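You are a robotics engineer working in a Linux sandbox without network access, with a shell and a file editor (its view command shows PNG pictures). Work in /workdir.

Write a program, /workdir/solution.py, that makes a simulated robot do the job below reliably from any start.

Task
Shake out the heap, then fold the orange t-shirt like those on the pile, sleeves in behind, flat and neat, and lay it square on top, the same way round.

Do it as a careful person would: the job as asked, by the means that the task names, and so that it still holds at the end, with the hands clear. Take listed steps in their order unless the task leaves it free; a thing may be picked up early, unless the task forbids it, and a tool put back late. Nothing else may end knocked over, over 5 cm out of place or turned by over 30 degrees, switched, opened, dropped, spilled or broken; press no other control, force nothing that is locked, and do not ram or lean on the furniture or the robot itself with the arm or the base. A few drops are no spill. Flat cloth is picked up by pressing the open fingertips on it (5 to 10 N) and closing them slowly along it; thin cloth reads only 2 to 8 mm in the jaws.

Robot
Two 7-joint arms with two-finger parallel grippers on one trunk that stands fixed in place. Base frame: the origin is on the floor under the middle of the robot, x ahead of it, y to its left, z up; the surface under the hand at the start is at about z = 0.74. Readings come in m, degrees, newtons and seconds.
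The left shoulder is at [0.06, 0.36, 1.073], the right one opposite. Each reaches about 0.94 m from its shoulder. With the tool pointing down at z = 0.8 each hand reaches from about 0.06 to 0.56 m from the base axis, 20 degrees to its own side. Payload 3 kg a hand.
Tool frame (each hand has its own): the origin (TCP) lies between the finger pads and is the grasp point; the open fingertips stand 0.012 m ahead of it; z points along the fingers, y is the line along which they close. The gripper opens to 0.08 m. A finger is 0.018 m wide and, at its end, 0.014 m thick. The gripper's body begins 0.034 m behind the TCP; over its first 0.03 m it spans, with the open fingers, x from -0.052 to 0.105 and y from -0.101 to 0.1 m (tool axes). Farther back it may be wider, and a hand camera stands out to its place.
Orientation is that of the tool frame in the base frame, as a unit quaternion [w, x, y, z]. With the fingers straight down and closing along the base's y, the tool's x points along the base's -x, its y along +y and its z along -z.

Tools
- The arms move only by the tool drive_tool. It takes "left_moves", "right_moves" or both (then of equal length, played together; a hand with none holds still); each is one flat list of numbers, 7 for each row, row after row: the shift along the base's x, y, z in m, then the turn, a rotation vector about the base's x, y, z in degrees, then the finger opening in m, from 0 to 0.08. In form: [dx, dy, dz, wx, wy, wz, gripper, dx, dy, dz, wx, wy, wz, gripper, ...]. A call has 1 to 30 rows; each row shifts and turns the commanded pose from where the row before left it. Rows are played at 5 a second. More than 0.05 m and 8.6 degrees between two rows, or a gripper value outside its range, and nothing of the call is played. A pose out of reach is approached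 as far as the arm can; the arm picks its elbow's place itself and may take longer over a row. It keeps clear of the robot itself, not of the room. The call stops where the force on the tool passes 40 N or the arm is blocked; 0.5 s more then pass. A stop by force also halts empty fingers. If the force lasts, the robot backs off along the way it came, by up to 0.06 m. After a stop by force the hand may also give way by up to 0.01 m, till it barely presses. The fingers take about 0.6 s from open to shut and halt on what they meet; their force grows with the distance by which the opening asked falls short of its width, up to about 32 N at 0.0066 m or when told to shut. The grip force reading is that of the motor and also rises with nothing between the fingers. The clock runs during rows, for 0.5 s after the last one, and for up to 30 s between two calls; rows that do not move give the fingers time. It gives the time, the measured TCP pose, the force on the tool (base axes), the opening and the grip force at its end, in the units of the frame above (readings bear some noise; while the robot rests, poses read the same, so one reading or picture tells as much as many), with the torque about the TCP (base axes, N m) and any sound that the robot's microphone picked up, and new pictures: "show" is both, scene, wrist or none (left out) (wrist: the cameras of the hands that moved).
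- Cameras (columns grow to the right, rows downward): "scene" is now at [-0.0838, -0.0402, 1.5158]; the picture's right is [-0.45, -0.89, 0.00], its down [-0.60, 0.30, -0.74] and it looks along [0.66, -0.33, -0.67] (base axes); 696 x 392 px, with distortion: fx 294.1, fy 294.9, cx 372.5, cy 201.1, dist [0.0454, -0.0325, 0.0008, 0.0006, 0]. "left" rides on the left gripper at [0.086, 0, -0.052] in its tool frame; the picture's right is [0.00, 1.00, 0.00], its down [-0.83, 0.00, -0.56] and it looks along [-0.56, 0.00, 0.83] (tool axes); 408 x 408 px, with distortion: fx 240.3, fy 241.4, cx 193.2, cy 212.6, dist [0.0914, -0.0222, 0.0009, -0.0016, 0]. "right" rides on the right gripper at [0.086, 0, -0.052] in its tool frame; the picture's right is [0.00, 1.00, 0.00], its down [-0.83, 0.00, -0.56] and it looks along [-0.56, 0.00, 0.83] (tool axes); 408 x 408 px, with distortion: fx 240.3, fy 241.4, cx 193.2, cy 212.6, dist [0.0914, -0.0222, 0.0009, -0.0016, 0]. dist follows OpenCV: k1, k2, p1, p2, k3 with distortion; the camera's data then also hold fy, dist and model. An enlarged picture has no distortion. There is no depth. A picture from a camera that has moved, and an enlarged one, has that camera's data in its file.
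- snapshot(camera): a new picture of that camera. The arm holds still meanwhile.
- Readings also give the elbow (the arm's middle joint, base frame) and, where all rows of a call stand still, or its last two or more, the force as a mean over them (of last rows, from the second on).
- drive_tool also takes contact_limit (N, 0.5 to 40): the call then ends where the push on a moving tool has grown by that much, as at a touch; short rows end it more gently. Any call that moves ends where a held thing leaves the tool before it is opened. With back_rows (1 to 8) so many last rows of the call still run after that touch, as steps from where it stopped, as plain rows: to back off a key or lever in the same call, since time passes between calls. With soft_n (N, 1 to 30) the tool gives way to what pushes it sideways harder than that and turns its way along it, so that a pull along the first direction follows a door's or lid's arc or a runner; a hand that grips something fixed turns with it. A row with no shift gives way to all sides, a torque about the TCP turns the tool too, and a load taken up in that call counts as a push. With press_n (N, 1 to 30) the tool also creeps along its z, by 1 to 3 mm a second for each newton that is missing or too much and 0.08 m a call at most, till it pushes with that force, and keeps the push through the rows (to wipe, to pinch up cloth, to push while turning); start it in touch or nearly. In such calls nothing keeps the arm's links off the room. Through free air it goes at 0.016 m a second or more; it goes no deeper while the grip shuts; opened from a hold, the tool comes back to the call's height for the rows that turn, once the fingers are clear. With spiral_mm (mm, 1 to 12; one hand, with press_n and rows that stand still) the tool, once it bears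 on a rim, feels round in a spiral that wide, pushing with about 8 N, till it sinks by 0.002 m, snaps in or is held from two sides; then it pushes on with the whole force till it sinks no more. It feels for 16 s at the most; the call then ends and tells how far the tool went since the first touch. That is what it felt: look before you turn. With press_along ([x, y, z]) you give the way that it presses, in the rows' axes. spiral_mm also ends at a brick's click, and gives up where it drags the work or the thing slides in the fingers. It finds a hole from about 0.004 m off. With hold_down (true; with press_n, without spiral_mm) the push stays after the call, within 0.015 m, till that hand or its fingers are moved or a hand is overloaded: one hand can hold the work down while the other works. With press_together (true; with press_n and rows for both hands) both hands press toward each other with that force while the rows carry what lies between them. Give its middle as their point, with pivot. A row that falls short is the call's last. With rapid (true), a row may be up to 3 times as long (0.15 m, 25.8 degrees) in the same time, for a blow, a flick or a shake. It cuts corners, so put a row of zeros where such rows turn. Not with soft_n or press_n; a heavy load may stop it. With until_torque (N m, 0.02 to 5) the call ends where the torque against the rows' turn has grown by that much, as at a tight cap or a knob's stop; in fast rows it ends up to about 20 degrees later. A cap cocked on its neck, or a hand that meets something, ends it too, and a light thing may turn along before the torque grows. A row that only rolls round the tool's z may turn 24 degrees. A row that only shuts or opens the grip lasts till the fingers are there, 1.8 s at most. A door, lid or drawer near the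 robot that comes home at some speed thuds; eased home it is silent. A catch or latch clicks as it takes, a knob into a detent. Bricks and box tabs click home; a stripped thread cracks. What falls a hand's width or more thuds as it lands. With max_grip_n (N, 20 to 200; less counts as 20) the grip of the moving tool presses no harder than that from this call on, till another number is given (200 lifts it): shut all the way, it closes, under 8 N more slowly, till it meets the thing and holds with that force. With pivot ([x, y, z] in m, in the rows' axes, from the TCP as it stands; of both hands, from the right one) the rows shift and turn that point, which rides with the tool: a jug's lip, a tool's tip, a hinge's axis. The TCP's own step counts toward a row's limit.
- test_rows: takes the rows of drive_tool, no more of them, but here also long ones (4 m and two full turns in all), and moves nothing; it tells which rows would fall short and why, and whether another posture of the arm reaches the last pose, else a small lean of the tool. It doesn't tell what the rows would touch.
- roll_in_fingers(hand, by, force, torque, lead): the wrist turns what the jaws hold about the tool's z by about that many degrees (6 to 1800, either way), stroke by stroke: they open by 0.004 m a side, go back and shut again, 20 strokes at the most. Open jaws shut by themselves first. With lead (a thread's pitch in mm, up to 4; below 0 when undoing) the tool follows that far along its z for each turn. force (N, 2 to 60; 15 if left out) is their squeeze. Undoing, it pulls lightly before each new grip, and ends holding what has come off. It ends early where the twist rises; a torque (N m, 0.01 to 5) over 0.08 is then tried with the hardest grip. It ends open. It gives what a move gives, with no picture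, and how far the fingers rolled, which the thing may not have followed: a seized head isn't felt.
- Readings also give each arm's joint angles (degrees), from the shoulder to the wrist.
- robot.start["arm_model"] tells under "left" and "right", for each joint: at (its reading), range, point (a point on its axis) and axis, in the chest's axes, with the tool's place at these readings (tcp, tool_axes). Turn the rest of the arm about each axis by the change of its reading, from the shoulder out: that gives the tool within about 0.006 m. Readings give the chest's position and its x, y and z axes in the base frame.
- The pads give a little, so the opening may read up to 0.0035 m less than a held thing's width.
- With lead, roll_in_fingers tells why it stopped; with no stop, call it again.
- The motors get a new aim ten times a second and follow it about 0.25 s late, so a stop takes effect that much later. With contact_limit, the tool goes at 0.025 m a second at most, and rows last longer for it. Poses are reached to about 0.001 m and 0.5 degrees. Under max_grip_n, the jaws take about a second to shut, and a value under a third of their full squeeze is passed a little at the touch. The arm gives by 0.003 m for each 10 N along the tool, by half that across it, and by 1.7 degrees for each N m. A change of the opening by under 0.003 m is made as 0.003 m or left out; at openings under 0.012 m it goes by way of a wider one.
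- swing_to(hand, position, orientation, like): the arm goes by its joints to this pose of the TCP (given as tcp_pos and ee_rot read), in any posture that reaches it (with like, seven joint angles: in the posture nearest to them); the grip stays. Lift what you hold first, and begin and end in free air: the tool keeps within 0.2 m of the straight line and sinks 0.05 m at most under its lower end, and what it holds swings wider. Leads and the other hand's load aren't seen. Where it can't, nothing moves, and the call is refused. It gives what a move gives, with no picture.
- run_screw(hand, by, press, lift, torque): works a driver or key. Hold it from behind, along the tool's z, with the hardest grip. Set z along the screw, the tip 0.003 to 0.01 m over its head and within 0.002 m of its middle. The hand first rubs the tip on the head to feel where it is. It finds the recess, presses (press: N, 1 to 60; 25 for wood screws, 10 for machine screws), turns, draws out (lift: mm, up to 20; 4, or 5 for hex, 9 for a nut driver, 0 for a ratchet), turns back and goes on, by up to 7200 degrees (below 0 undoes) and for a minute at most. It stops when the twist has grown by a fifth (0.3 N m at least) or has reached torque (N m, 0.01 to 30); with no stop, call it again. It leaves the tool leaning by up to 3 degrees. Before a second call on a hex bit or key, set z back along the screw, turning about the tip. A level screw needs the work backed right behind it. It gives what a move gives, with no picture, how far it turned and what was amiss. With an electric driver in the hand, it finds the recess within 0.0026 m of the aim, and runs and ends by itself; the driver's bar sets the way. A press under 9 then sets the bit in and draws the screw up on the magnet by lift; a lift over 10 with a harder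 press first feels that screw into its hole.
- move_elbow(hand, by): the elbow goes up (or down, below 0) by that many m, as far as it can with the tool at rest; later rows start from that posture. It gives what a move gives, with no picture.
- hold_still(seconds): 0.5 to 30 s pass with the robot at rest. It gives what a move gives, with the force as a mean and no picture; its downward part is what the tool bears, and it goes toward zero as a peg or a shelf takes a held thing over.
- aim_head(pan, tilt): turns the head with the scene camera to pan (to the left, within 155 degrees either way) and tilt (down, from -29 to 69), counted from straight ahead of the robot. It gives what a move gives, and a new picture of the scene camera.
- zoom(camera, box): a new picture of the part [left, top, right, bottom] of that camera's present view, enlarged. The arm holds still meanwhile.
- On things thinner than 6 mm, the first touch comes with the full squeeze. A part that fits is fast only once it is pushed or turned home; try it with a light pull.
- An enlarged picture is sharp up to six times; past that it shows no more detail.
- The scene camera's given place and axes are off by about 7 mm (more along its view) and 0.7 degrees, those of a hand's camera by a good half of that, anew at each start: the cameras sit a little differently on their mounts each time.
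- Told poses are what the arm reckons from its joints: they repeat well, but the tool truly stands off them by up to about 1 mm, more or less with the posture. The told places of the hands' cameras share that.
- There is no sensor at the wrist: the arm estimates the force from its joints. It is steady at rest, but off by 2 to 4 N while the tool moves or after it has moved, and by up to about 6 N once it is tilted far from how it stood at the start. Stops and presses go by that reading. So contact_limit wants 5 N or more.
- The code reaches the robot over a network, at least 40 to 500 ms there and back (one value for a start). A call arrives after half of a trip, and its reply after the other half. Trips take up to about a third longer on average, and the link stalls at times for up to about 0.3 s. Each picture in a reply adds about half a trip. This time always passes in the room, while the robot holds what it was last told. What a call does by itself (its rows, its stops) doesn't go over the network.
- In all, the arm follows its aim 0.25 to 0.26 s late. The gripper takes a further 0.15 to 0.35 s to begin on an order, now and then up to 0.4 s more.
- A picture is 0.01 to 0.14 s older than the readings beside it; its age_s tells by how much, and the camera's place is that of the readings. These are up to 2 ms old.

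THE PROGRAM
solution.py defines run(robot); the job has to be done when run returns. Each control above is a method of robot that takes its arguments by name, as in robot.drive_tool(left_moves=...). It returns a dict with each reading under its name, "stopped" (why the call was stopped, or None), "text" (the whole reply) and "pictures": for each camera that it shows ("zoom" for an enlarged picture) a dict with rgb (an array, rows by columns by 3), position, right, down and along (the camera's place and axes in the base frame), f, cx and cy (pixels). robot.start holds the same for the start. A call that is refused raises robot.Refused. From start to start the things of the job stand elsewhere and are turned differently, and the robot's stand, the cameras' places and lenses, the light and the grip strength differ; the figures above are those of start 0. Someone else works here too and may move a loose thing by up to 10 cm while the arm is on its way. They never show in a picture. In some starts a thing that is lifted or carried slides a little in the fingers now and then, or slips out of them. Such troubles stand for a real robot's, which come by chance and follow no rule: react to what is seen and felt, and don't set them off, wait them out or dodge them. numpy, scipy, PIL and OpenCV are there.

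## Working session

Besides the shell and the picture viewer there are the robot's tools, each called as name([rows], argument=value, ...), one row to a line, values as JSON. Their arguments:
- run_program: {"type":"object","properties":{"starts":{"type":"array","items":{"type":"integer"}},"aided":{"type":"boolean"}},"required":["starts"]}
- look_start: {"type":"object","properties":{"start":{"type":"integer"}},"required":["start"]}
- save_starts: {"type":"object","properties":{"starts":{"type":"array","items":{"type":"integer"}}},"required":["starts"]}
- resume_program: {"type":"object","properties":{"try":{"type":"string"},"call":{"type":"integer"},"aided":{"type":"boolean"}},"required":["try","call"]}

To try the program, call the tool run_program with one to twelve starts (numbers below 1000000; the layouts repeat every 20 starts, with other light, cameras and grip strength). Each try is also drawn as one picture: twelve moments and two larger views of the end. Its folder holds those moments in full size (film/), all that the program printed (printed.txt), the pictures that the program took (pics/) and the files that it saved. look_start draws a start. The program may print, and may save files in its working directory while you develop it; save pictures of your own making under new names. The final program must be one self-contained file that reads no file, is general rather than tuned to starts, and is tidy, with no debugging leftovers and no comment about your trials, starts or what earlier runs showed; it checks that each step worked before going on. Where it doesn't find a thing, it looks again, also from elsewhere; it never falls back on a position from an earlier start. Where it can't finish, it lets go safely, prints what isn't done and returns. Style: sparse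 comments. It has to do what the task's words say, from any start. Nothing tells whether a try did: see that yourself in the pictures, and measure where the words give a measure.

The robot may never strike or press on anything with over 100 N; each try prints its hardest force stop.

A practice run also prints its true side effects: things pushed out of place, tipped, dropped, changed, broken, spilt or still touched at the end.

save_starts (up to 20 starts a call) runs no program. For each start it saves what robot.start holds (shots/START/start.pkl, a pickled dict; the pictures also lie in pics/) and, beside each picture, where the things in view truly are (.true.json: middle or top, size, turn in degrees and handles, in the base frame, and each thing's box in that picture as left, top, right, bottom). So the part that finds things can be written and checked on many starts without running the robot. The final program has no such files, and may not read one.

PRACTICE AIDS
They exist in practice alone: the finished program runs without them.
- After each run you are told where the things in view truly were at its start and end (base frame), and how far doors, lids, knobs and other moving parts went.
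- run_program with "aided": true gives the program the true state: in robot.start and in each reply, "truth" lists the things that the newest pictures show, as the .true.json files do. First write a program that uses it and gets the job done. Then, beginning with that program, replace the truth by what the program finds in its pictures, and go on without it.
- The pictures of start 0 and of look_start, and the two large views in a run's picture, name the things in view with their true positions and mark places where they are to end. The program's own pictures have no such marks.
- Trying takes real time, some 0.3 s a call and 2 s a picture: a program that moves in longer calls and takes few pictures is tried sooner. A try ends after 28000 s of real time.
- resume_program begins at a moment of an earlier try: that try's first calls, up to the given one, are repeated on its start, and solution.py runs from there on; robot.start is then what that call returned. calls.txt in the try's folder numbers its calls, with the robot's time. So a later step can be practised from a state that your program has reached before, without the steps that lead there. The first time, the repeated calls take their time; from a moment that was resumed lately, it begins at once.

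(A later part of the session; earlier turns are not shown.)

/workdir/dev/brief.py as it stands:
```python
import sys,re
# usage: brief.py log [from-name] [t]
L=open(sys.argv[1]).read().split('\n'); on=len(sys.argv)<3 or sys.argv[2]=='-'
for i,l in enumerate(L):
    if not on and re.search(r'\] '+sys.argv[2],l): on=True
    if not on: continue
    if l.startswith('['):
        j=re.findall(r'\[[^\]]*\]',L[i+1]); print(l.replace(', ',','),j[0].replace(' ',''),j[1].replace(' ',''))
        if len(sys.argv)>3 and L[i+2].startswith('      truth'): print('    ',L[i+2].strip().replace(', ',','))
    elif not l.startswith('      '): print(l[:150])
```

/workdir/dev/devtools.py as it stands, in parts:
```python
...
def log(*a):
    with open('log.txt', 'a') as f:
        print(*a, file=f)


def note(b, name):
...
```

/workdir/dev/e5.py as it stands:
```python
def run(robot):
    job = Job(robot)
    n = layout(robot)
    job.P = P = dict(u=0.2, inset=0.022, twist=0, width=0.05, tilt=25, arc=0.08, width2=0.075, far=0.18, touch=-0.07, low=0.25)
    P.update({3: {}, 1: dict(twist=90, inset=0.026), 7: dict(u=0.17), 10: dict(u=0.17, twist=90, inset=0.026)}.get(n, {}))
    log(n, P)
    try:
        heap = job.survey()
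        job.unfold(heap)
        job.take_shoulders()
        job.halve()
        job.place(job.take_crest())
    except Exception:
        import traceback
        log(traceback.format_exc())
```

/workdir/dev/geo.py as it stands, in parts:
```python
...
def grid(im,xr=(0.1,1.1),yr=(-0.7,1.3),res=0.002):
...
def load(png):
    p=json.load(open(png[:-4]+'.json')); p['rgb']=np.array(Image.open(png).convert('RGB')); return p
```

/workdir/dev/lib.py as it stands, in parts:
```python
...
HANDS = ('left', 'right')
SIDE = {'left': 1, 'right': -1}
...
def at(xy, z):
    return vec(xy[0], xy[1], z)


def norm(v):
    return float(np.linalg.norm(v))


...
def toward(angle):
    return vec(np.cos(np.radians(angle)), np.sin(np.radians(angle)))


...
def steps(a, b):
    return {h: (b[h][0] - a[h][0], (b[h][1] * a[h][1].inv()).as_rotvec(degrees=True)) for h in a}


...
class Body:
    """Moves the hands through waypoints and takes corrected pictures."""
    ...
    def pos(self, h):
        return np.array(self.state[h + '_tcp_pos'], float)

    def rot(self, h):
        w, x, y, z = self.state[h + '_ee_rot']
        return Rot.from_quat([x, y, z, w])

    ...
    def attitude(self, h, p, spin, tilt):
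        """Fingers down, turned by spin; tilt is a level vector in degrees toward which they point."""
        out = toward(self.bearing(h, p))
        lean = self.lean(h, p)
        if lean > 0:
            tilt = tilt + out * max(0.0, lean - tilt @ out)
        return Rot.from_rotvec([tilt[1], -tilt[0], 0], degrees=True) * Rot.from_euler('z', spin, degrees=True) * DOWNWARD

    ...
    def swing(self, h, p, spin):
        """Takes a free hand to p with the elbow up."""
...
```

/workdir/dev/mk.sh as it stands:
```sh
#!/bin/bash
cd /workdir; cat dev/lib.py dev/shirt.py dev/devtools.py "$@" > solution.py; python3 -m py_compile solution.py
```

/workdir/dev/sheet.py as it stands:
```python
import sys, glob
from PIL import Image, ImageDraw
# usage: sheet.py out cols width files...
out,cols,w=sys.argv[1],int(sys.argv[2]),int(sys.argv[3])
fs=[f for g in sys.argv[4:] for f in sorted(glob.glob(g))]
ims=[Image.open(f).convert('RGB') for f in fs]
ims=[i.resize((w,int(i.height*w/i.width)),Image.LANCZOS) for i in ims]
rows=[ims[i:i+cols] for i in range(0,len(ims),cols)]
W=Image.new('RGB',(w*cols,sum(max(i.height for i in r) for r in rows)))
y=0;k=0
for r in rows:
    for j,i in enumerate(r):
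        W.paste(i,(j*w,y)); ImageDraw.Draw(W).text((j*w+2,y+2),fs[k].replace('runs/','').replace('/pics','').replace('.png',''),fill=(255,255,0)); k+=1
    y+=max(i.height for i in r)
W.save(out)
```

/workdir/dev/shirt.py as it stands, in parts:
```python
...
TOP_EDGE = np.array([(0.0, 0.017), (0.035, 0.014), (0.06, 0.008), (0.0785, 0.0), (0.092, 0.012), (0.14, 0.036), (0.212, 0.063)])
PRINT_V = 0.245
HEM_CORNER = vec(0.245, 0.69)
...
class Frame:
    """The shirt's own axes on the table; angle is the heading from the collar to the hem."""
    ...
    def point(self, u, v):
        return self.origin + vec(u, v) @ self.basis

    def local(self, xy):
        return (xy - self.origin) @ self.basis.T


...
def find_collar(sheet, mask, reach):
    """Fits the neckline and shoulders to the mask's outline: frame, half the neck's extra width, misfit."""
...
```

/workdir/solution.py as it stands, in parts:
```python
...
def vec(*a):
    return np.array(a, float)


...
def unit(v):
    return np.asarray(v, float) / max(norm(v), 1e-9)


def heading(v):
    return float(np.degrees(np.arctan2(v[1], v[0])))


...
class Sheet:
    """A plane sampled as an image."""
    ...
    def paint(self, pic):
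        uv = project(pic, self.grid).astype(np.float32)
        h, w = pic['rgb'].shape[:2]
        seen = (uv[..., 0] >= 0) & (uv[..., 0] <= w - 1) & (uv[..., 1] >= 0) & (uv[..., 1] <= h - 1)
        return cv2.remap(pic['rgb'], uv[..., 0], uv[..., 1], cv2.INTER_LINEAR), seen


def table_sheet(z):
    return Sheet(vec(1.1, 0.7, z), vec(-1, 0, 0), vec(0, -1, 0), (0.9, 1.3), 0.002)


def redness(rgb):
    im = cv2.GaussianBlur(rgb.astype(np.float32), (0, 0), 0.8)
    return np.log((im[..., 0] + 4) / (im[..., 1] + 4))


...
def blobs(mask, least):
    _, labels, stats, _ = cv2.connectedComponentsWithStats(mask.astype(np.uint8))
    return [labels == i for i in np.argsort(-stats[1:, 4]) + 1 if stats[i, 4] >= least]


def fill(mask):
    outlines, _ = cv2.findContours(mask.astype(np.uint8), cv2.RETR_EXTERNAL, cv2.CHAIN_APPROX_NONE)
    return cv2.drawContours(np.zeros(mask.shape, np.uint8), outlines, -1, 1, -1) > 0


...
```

```bash
cd /workdir; for s in 3 1 7 10; do echo == $s; python3 dev/brief.py runs/012_start$s/log.txt shoulder | cut -c1-170; done; python3 dev/sheet.py pics/t.png 4 400 'runs/012_start*/v*_shoulder.png' 'runs/012_start*/v*_hang.png' 'runs/012_start*/v*_halved.png'
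```

```text
== 3
[66.4] shoulder: l [0.379,0.418,0.875] o=0.0603 r [0.42,-0.551,0.94] o=0.0595 [-11,-14,1,170,1,24,-101] [-31,-12,3,154,1,38,-28]
[76.2] pinched: l [0.752,-0.02,0.755] o=0.0039 r [0.449,-0.287,0.754] o=0.0036 [28,73,1,49,-1,57,-19] [-8,23,10,152,-35,6,86]
[86.4] hang: l [0.76,0.24,1.43] o=0.0036 r [0.76,-0.14,1.43] o=0.0034 [15,10,-6,70,2,55,9] [-10,14,33,70,-12,48,23]
  stopped: stopped in row 6 (left hand): the force on the tool passed its limit at 53 N (the readings
  short left [0.68 0.24 0.77] [0.6824 0.2359 0.7991] [15.4, 50.2, -7.1, 81.0, 10.2, 73.6, 4.4]
[95.1] halved: l [0.682,0.236,0.799] o=0.0036 r [0.678,-0.141,0.78] o=0.0034 [15,50,-7,81,10,74,4] [0,60,26,72,-15,77,25]
collar [0.774 0.084] 178 0.0038 0.0039
crest -0.09000000000000001 0.42600000000000005 0.758
[104.9] halved: l [0.5,0.55,0.99] o=0.0346 r [0.45,-0.5,0.94] o=0.0356 [-20,-6,-4,138,-1,48,-23] [-23,-10,3,152,1,38,-21]
  stopped: stopped in row 6 (right hand): the held thing left the tool; the commanded pose is now the
[114.1] pinched: l [0.73,-0.091,0.757] o=0.0127 r [0.448,-0.09,0.759] o=0.0156 [27,75,14,47,-16,54,40] [13,28,16,138,-31,16,58]
  short left [0.678 0.205 1.379] [0.7043 0.1286 1.2793] [-24.7, 61.0, 110.7, 66.7, -83.5, 108.6, 44.6]
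  short right [0.399 0.229 1.379] [0.4285 0.1268 1.2644] [13.1, 9.6, 43.6, 82.1, -4.0, 85.8, 58.0]
[123.6] crest: l [0.704,0.128,1.279] o=0.0034 r [0.429,0.126,1.264] o=0.0078 [-25,60,110,67,-82,108,45] [13,9,43,82,-4,86,58]
reach 0.13999999999999996
  short left [0.701 0.464 1.029] [0.7015 0.1468 1.2789] [-16.7, 74.4, 129.6, 66.3, -107.8, 125.2, 41.4]
  short right [0.422 0.488 1.029] [0.428  0.1328 1.265 ] [14.0, 10.3, 43.2, 81.5, -3.8, 85.3, 58.4]
[125.3] turn: l [0.702,0.147,1.279] o=0.0034 r [0.428,0.133,1.265] o=0.0078 [-17,74,130,66,-108,125,41] [14,10,43,82,-4,85,58]
[130.6] placed: l [0.681,0.225,0.815] o=0.0034 r [0.402,0.25,0.815] o=0.0083 [-35,83,79,96,-101,103,55] [32,47,27,109,-22,3,74]
[145.8] final: l [0.35,0.75,1.04] o=0.0403 r [0.45,-0.58,1.07] o=0.0403 [-56,-8,3,133,1,55,-54] [-31,-17,1,137,0,60,-30]
{'name': 'orange t-shirt', 'centre': [0.523, 0.303, 0.794], 'corners': [[0.367, 0.365, 0.798], [0.433, 0.167, 0.752], [0.721, 0.177, 0.749], [0.646, 0

== 1
[81.9] shoulder: l [0.38,0.437,0.872] o=0.0596 r [0.42,-0.551,0.939] o=0.0604 [-12,-12,-2,169,0,24,-104] [-30,-11,2,154,1,38,-28]
[100.0] pinched: l [0.755,0.006,0.754] o=0.007 r [0.457,-0.266,0.754] o=0.0038 [25,70,3,53,-3,57,-110] [2,23,7,151,-19,7,-15]
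[113.1] hang: l [0.761,0.249,1.423] o=0.0032 r [0.759,-0.15,1.424] o=0.0036 [15,10,-7,71,2,55,-82] [3,12,17,71,-5,49,-71]
  stopped: stopped in row 6 (left hand): the force on the tool passed its limit at 48 N (the readings
  short left [0.676 0.25  0.769] [0.6773 0.246  0.799 ] [12.9, 49.2, -4.7, 82.6, 7.8, 73.3, -85.2]
[124.1] halved: l [0.677,0.246,0.799] o=0.0032 r [0.673,-0.151,0.78] o=0.0036 [13,49,-5,83,8,73,-85] [6,56,15,76,-5,74,-70]
collar [ 0.706 -0.203] 113 -0.0011 0.0035
crest -0.09000000000000001 0.45400000000000007 0.79
[136.4] halved: l [0.5,0.55,0.989] o=0.0352 r [0.45,-0.5,0.939] o=0.0348 [-19,-5,-4,138,0,48,-23] [-22,-10,2,152,1,38,-20]
[146.8] pinched: l [0.764,-0.092,0.758] o=0.0044 r [0.476,-0.089,0.757] o=0.006 [27,78,12,44,-16,44,38] [13,30,16,134,-27,18,52]
Traceback (most recent call last):
  File "solution.py", line 770, in run
    job.place(job.take_crest())
    ~~~~~~~~~^^^^^^^^^^^^^^^^^^
  File "solution.py", line 722, in place
    pile = max((o for o in b.state['truth'] if o['name'].startswith('folded')), key=lambda o: o['centre'][2])
ValueError: max() iterable argument is empty


== 7
[78.3] shoulder: l [0.379,0.424,0.874] o=0.0601 r [0.42,-0.55,0.939] o=0.0603 [-7,-13,-6,170,-3,24,-99] [-29,-11,2,154,1,38,-28]
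[98.7] pinched: l [0.72,-0.03,0.754] o=0.0042 r [0.483,-0.275,0.754] o=0.0038 [30,66,1,62,-1,52,-12] [-8,25,13,146,-29,11,77]
[109.7] hang: l [0.76,0.21,1.439] o=0.004 r [0.76,-0.11,1.439] o=0.0036 [17,10,-6,70,2,52,11] [-6,15,32,70,-12,43,26]
  stopped: stopped in row 7 (left hand): the force on the tool passed its limit at 47 N (the readings
  short left [0.691 0.21  0.769] [0.6967 0.2072 0.7979] [16.7, 53.9, -6.5, 74.2, 10.4, 76.2, 6.9]
[119.3] halved: l [0.697,0.207,0.798] o=0.004 r [0.688,-0.109,0.779] o=0.0036 [17,54,-6,74,10,76,7] [4,64,24,64,-13,80,26]
collar [0.762 0.084] 181 -0.0183 0.0041
crest -0.09000000000000001 0.42600000000000005 0.754
[130.4] halved: l [0.5,0.55,0.989] o=0.0351 r [0.45,-0.5,0.939] o=0.0347 [-18,-5,-5,138,-1,48,-23] [-22,-10,2,152,1,38,-20]
  stopped: stopped in row 6 (right hand): the held thing left the tool; the commanded pose is now the
[141.6] pinched: l [0.725,-0.091,0.758] o=0.0149 r [0.449,-0.09,0.758] o=0.0149 [28,74,13,48,-16,54,40] [14,28,16,138,-29,16,57]
[155.1] pinched: l [0.725,-0.091,0.758] o=0.0071 r [0.449,-0.09,0.786] o=0.0076 [28,74,13,47,-15,55,39] [10,24,20,140,-26,19,54]
  short left [0.715 0.226 1.378] [0.7188 0.1508 1.2933] [-27.2, 60.9, 111.7, 67.2, -85.7, 106.3, 47.0]
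  short right [0.44  0.202 1.378] [0.4452 0.1196 1.269 ] [14.1, 11.6, 41.3, 78.9, -3.4, 87.8, 52.5]
[166.6] crest: l [0.719,0.152,1.294] o=0.0042 r [0.445,0.12,1.268] o=0.0073 [-27,61,112,67,-86,106,47] [14,12,41,79,-3,88,52]
reach 0.16999999999999998
  short left [0.69  0.515 1.028] [0.716  0.1932 1.2884] [-29.2, 60.7, 112.2, 66.9, -87.2, 112.1, 44.6]
  short right [0.415 0.491 1.028] [0.4428 0.1475 1.2707] [16.4, 14.6, 41.8, 76.0, -4.0, 85.8, 54.1]
[168.3] turn: l [0.716,0.193,1.288] o=0.0042 r [0.443,0.148,1.271] o=0.0073 [-29,61,112,67,-87,112,45] [16,15,42,76,-4,86,54]
[174.1] placed: l [0.713,0.247,0.813] o=0.0042 r [0.438,0.223,0.813] o=0.0078 [-31,83,78,84,-98,104,57] [22,49,35,108,-9,9,46]
[183.8] final: l [0.35,0.75,1.039] o=0.0401 r [0.45,-0.58,1.069] o=0.0397 [-53,-8,0,133,0,55,-54] [-32,-17,2,137,1,60,-30]
{'name': 'orange t-shirt', 'centre': [0.565, 0.275, 0.8], 'corners': [[0.397, 0.335, 0.792], [0.419, 0.21, 0.808], [0.744, 0.209, 0.78], [0.74, 0.387,

== 10
[70.5] shoulder: l [0.38,0.469,0.872] o=0.0599 r [0.42,-0.55,0.939] o=0.0602 [-14,-11,-6,168,-3,23,-106] [-29,-11,1,154,1,38,-28]
[81.5] pinched: l [0.71,0.016,0.755] o=0.0053 r [0.466,-0.227,0.755] o=0.0039 [26,59,3,75,-3,46,-105] [5,24,8,147,-22,9,-10]
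[93.0] hang: l [0.76,0.22,1.435] o=0.0045 r [0.759,-0.12,1.435] o=0.0036 [16,10,-5,70,1,53,-79] [3,13,19,71,-7,44,-68]
[102.3] halved: l [0.687,0.219,0.77] o=0.0042 r [0.688,-0.12,0.77] o=0.0034 [13,55,-3,76,8,74,-82] [8,62,16,66,-6,78,-68]
collar [ 0.651 -0.186] 103 0.0252 0.0028
crest -0.09000000000000001 0.45200000000000007 0.772
[116.4] halved: l [0.5,0.551,0.989] o=0.0353 r [0.45,-0.5,0.938] o=0.0356 [-21,-5,-2,138,0,47,-23] [-18,-10,-1,152,0,38,-19]
[131.7] pinched: l [0.745,-0.092,0.758] o=0.0045 r [0.475,-0.09,0.758] o=0.0076 [27,76,13,45,-16,50,39] [13,30,16,135,-27,18,53]
Traceback (most recent call last):
  File "solution.py", line 770, in run
    job.place(job.take_crest())
    ~~~~~~~~~^^^^^^^^^^^^^^^^^^
  File "solution.py", line 722, in place
    pile = max((o for o in b.state['truth'] if o['name'].startswith('folded')), key=lambda o: o['centre'][2])
ValueError: max() iterable argument is empty
```

View /workdir/pics/t.png

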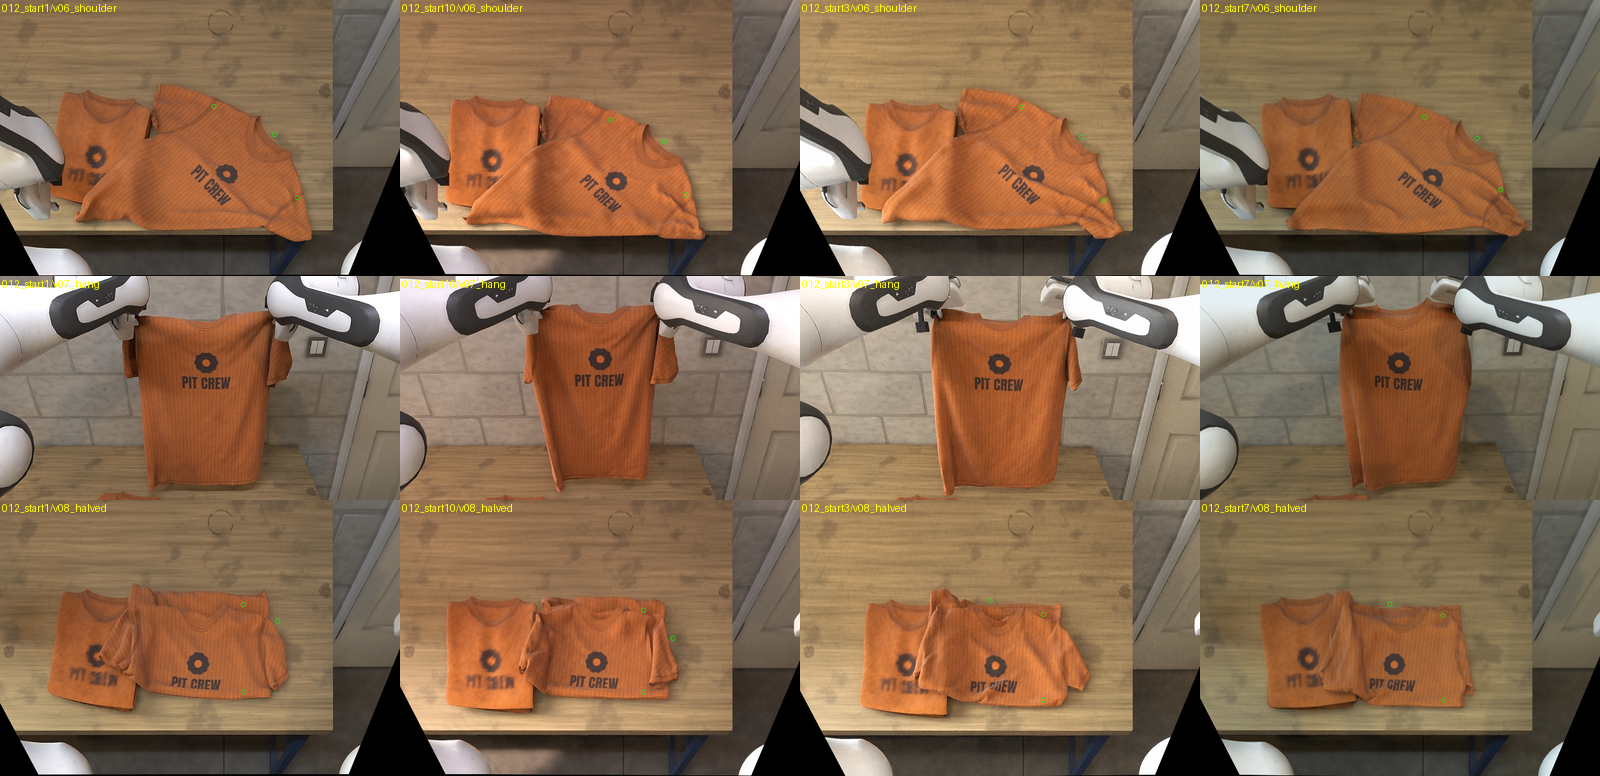

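```bash
cd /workdir; cat > dev/top.py <<'E'
import sys,glob,pickle; sys.path.insert(0,'/workdir')
import solution as S, numpy as np, cv2
# usage: top.py out cols x0 x1 y0 y1 z res globs
out,cols=sys.argv[1],int(sys.argv[2]); x0,x1,y0,y1,z,res=map(float,sys.argv[3:9])
ims=[]
for g in sys.argv[9:]:
    for f in sorted(glob.glob(g)):
        d=pickle.load(open(f,'rb')); sh=S.Sheet(S.vec(x1,y1,z),S.vec(-1,0,0),S.vec(0,-1,0),(x1-x0,y1-y0),res)
        im=np.ascontiguousarray(sh.paint(d['pic'])[0][...,::-1])
        for x in np.arange(np.ceil(x0*10),x1*10)/10:
            r=int((x1-x)/res); cv2.line(im,(0,r),(8,r),(255,255,0)); cv2.putText(im,'%.1f'%x,(10,r+4),0,0.35,(255,255,0))
        for y in np.arange(np.ceil(y0*10),y1*10)/10:
            c=int((y1-y)/res); cv2.line(im,(c,im.shape[0]-8),(c,im.shape[0]),(255,255,0)); cv2.putText(im,'%.1f'%y,(c-10,im.shape[0]-10),0,0.35,(255,255,0))
        cv2.putText(im,f[5:-4],(40,12),0,0.4,(0,255,255)); ims.append(im)
while len(ims)%cols: ims.append(ims[0]*0)
cv2.imwrite(out,np.vstack([np.hstack(ims[i:i+cols]) for i in range(0,len(ims),cols)]))
E
python3 dev/top.py pics/t.png 2 0.36 0.86 -0.3 0.42 0.75 0.001 'runs/012_start*/d*_halved.pkl'; python3 dev/sheet.py pics/u.png 3 400 'runs/012_start[37]/v*_crest.png' 'runs/012_start[37]/v*_final.png' 'runs/012_start[37]/v*_turn.png'
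```

```text
(no output)
```

View /workdir/pics/t.png

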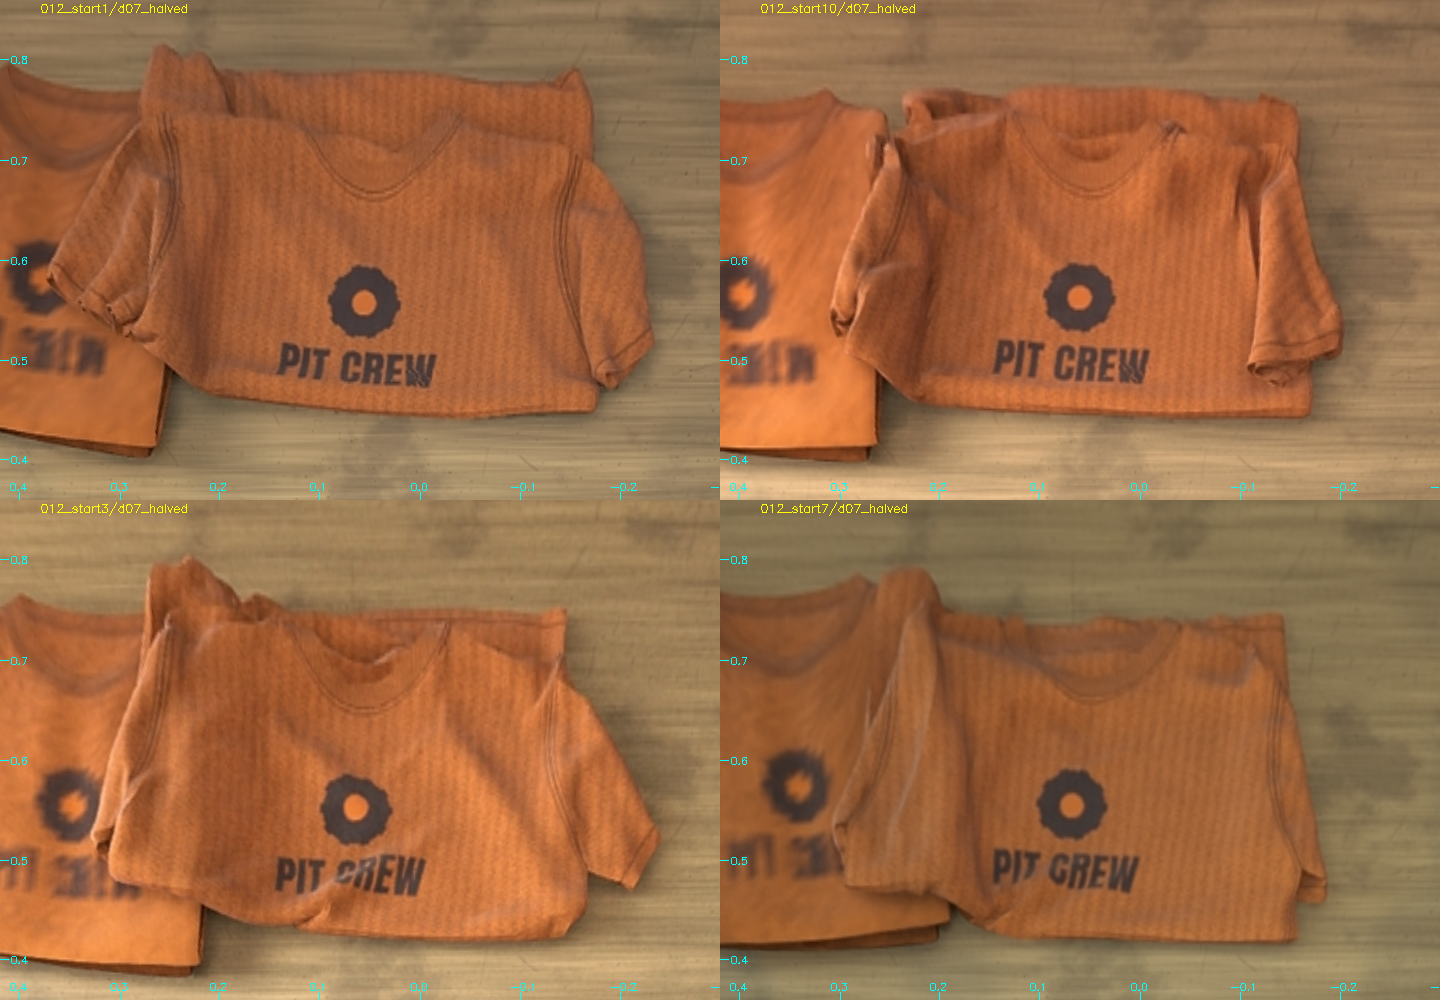

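View /workdir/pics/u.png

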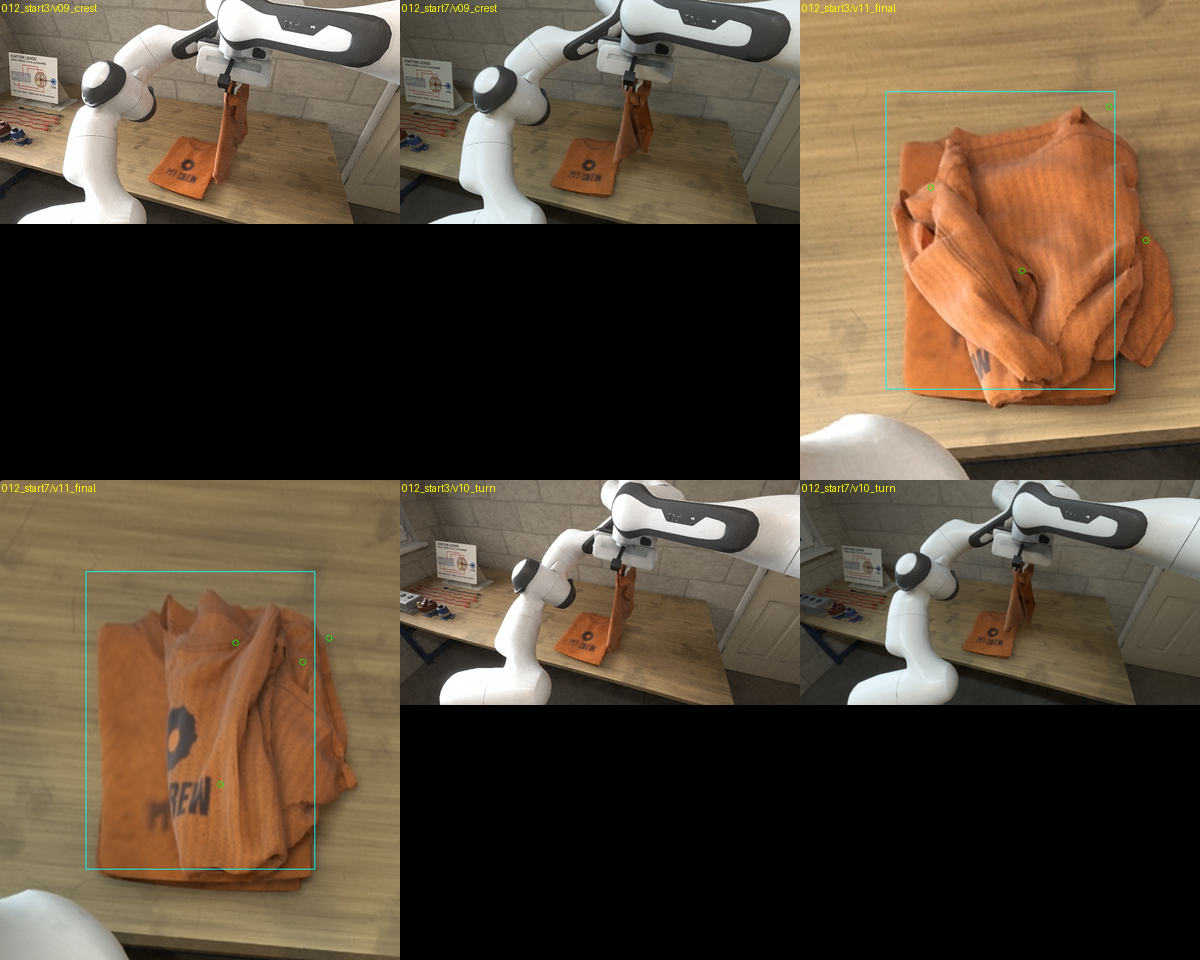

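```bash
cd /workdir; cat > dev/e6.py <<'E'
def run(robot):
    b = Body(robot)
    z, gap = 0.74, 0.28
    b.swing('left', vec(0.70, -0.08, z + 0.2), 0.0)
    b.swing('right', vec(0.42, -0.08, z + 0.2), 0.0)
    note(b, 'ready')

    def pose(h, p, spin, tilt):
        return p, b.attitude(h, p, spin, tilt)

    for centre, yaw in ((vec(0.589, 0.382), -9), (vec(0.594, 0.395), 6)):
        base = centre + (-0.161 + gap / 2) * toward(yaw)
        for tl in (0, -25, -45, -65):
            for tr in (30, 50, 70):
                def station(s, height, l, r):
                    return {h: pose(h, at(base + s * toward(yaw + 90) + SIDE[h] * gap / 2 * toward(yaw), z + 0.039 + height), yaw, (l if h == 'left' else r) * toward(yaw + 90)) for h in HANDS}
                reach = next(s for s in np.arange(0.18, -0.1, -0.005) if norm(station(s, 0.27, 0, 0)['right'][0] - b.shoulder['right']) < 0.925)
                stops = [station(-0.38, 0.3, tl * .6, tr * .6), station(-0.3, 0.45, tl, tr), station(-0.2, 0.55, tl, tr), station(-0.1, 0.55, tl, tr), station(-0.07, 0.48, tl, tr), station(0.035, 0.36, tl, max(tr, 50)),
                         station(reach, 0.28, tl, 65), station(reach, 0.24, tl, 65), station(0, 0.15, tl / 2, 45), station(-0.1, 0.035, 15, 30)]
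                last = {h: (b.pos(h), b.rot(h)) for h in HANDS}
                rows = {h: [] for h in HANDS}
                for s in stops:
                    for h, (d, w) in steps(last, s).items():
                        rows[h] += [float(v) for v in (*d, *w, 0.08)]
                    last = s
                try:
                    r = robot.test_rows(left_moves=rows['left'], right_moves=rows['right'])
                    log(yaw, tl, tr, round(reach, 3), r['text'][:420].replace('\n', ' | '))
                except robot.Refused as e:
                    log(yaw, tl, tr, 'refused', e)
E
dev/mk.sh dev/e6.py
```

```text
(no output)
```

run_program(starts=[12], aided=true)

```text
start 12: the program ran to its end; ended at 7 s after 26 calls; force stops 0; side effects: none; picture: runs/013_start12/film.png
truly, at the start (base frame, m): orange t-shirt middle [0.632, -0.167, 0.784], its own corners (two of the hem, then the upper outer ends) [[0.538, -0.175, 0.743], [0.642, -0.149, 0.742], [0.551, -0.292, 0.752], [0.563, -0.108, 0.741]], the middle of its top edge [0.741, -0.199, 0.744], 12% lying open; folded orange t-shirt middle [0.589, 0.382, 0.769], turned -99.0 degrees; folded orange t-shirt middle [0.605, 0.383, 0.749], turned -101.0 degrees
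truly, at the end (base frame, m): orange t-shirt middle [0.632, -0.167, 0.784], its own corners (two of the hem, then the upper outer ends) [[0.538, -0.175, 0.743], [0.642, -0.149, 0.742], [0.551, -0.292, 0.752], [0.563, -0.108, 0.741]], the middle of its top edge [0.741, -0.199, 0.744], 12% lying open
```

```bash
cd /workdir; cat runs/013_start12/log.txt | cut -c1-330
```

```text
[4.1] ready: l [0.7, -0.08, 0.94] o=0.0799 r [0.42, -0.08, 0.94] o=0.0799
      joints [37, 52, -4, 59, 3, 69, 33] [33, -4, 5, 145, 0, 39, 38] force [0.0, 0.9, 2.0] [0.3, 0.0, 0.3]
      truth [[0.538, -0.175, 0.743], [0.642, -0.149, 0.742], [0.551, -0.292, 0.752], [0.563, -0.108, 0.741]] neck [0.741, -0.199, 0.744] open 0.12 top 0.884
-9 0 30 0.075 right hand would fall short: row 3, 4, 5, 6 (row 3: the arm would meet the other arm; short by 0.021 m and 0.0 degrees; another posture of the arm reaches the last pose)
-9 0 50 0.075 right hand would fall short: row 4, 5 (row 4: the arm would meet the other arm; short by 0.039 m and 0.0 degrees; another posture of the arm reaches the last pose)
-9 0 70 0.075 every row is in reach
-9 -25 30 0.075 every row is in reach
-9 -25 50 0.075 every row is in reach
-9 -25 70 0.075 every row is in reach
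-9 -45 30 0.075 every row is in reach
-9 -45 50 0.075 every row is in reach
-9 -45 70 0.075 every row is in reach
-9 -65 30 0.075 every row is in reach
-9 -65 50 0.075 every row is in reach
-9 -65 70 0.075 every row is in reach
6 0 30 0.11 every row is in reach
6 0 50 0.11 every row is in reach
6 0 70 0.11 every row is in reach
6 -25 30 0.11 every row is in reach
6 -25 50 0.11 every row is in reach
6 -25 70 0.11 every row is in reach
6 -45 30 0.11 every row is in reach
6 -45 50 0.11 every row is in reach
6 -45 70 0.11 every row is in reach
6 -65 30 0.11 every row is in reach
6 -65 50 0.11 every row is in reach
6 -65 70 0.11 every row is in reach
```

```bash
cd /workdir; cat >> dev/shirt.py <<'E'


def find_print(sheet, dark):
    """The shirt's frame from the badge and the lettering below it, or None."""
    xy = sheet.grid[..., :2]
    for blob in blobs(fill(dark), int(0.002 / sheet.res ** 2)):
        badge = xy[blob]
        centre = badge.mean(0)
        spread = np.sqrt(np.linalg.eigvalsh(np.cov(badge.T)))
        letters = xy[dark & ~blob]
        letters = letters[abs(np.linalg.norm(letters - centre, axis=1) - 0.085) < 0.04]
        if spread[1] > 1.4 * spread[0] or len(letters) * sheet.res ** 2 < 0.0015:
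            continue
        below = unit(letters.mean(0) - centre)
        across = np.linalg.eigh(np.cov(letters.T))[1][:, 0]
        down = unit(below + across * np.sign(across @ below))
        if abs(across @ below) > 0.95:
            return Frame(centre - BADGE_V * down, heading(down))
    return None
E
sed -i 's/^PRINT_V = 0.245/PRINT_V = 0.245\nBADGE_V = 0.205/' dev/shirt.py; dev/mk.sh dev/job5.py dev/e5.py; cat > /tmp/pr.py <<'E'
import sys,glob,pickle; sys.path.insert(0,'/workdir')
import solution as S, numpy as np, cv2
for f in sorted(glob.glob('/workdir/runs/008*/d*_shoulder.pkl')+glob.glob('/workdir/runs/008*/d*_strip.pkl')+glob.glob('/workdir/runs/012*/d*_halved.pkl')):
    d=pickle.load(open(f,'rb')); sh=S.table_sheet(d['z']); im,seen=sh.paint(d['pic'])
    o=(S.redness(im)>d['wood']+0.18)&seen&~d['pile']; m=S.blobs(S.fill(o),300)[0]
    fr,w,mis=S.find_collar(sh,m,0.2 if 'shoulder' in f else 0.12)
    p=S.find_print(sh,m&~o)
    print(f[14:], 'collar',fr.origin.round(3),round(fr.angle%360),round(mis,4), None if p is None else ('print',round(p.angle%360,1),'badge in collar frame',fr.local(p.point(0,0.205)).round(3),'collar in print frame',p.local(fr.origin).round(3)))
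E
python3 /tmp/pr.py | sed -e 's/array//g; s/np.float64//g'
```

```text
008_start0/d05_shoulder.pkl collar [ 0.676 -0.278] 134 0.0021 ('print', 135.3, 'badge in collar frame', ([-0.001,  0.195]), 'collar in print frame', ([0.005, 0.01 ]))
008_start0/d11_strip.pkl collar [ 0.563 -0.333] 81 0.0025 ('print', 84.1, 'badge in collar frame', ([-0.01 ,  0.204]), 'collar in print frame', ([0.022, 0.002]))
008_start1/d05_shoulder.pkl collar [ 0.662 -0.3  ] 132 0.0015 None
008_start1/d10_strip.pkl collar [ 0.577 -0.347] 85 0.0024 ('print', 89.2, 'badge in collar frame', ([-0.001,  0.198]), 'collar in print frame', ([0.015, 0.008]))
008_start10/d05_shoulder.pkl collar [ 0.664 -0.247] 136 0.002 ('print', 135.6, 'badge in collar frame', ([-0.017,  0.206]), 'collar in print frame', ([ 0.014, -0.002]))
008_start10/d11_strip.pkl collar [ 0.579 -0.35 ] 86 0.0026 ('print', 89.5, 'badge in collar frame', ([-0.016,  0.203]), 'collar in print frame', ([0.029, 0.004]))
008_start11/d05_shoulder.pkl collar [ 0.67  -0.215] 140 0.0019 ('print', 140.5, 'badge in collar frame', ([-0.014,  0.209]), 'collar in print frame', ([ 0.017, -0.004]))
008_start11/d10_strip.pkl collar [ 0.59  -0.374] 90 0.0013 ('print', 88.6, 'badge in collar frame', ([-0.004,  0.222]), 'collar in print frame', ([-0.002, -0.017]))
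008_start14/d05_shoulder.pkl collar [ 0.677 -0.216] 141 0.0017 None
008_start14/d10_strip.pkl collar [ 0.576 -0.357] 88 0.0022 None
008_start2/d05_shoulder.pkl collar [ 0.649 -0.304] 134 0.0016 None
008_start2/d11_strip.pkl collar [0.738 0.081] 172 0.0034 ('print', 87.3, 'badge in collar frame', ([0.242, 0.1  ]), 'collar in print frame', ([-0.124,  0.436]))
008_start3/d05_shoulder.pkl collar [ 0.66  -0.308] 132 0.0022 ('print', 134.1, 'badge in collar frame', ([-0.009,  0.199]), 'collar in print frame', ([0.016, 0.006]))
008_start3/d11_strip.pkl collar [ 0.565 -0.344] 83 0.0028 None
008_start4/d05_shoulder.pkl collar [ 0.66  -0.282] 133 0.0021 ('print', 135.2, 'badge in collar frame', ([-0.007,  0.197]), 'collar in print frame', ([0.015, 0.008]))
008_start4/d10_strip.pkl collar [ 0.554 -0.341] 80 0.0024 None
008_start5/d10_shoulder.pkl collar [ 0.478 -0.192] 37 0.0011 None
008_start5/d16_strip.pkl collar [0.704 0.104] 174 0.0035 ('print', 100.6, 'badge in collar frame', ([0.272, 0.138]), 'collar in print frame', ([-0.21 ,  0.426]))
008_start6/d05_shoulder.pkl collar [ 0.662 -0.266] 135 0.0016 ('print', 137.0, 'badge in collar frame', ([-0.011,  0.202]), 'collar in print frame', ([0.019, 0.004]))
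008_start6/d10_strip.pkl collar [ 0.565 -0.357] 88 0.0024 None
008_start7/d05_shoulder.pkl collar [ 0.643 -0.278] 136 0.0017 ('print', 136.9, 'badge in collar frame', ([-0.015,  0.202]), 'collar in print frame', ([0.017, 0.003]))
008_start7/d11_strip.pkl collar [ 0.565 -0.351] 85 0.0021 ('print', 88.4, 'badge in collar frame', ([-0.011,  0.204]), 'collar in print frame', ([0.022, 0.002]))
008_start8/d05_shoulder.pkl collar [ 0.666 -0.252] 129 0.0018 ('print', 130.8, 'badge in collar frame', ([-0.006,  0.198]), 'collar in print frame', ([0.013, 0.007]))
008_start8/d10_strip.pkl collar [ 0.562 -0.35 ] 85 0.0023 ('print', 84.4, 'badge in collar frame', ([-0.018,  0.208]), 'collar in print frame', ([ 0.018, -0.003]))
012_start1/d07_halved.pkl collar [ 0.707 -0.203] 112 0.0031 ('print', 176.2, 'badge in collar frame', ([0.033, 0.293]), 'collar in print frame', ([0.25 , 0.048]))
012_start10/d07_halved.pkl collar [ 0.651 -0.187] 103 0.002 ('print', 176.6, 'badge in collar frame', ([0.02, 0.26]), 'collar in print frame', ([0.243, 0.112]))
012_start3/d07_halved.pkl collar [0.672 0.197] 267 0.0035 ('print', 181.6, 'badge in collar frame', ([-0.106,  0.137]), 'collar in print frame', ([-0.128,  0.088]))
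012_start7/d07_halved.pkl collar [0.763 0.097] 179 0.0035 None
```

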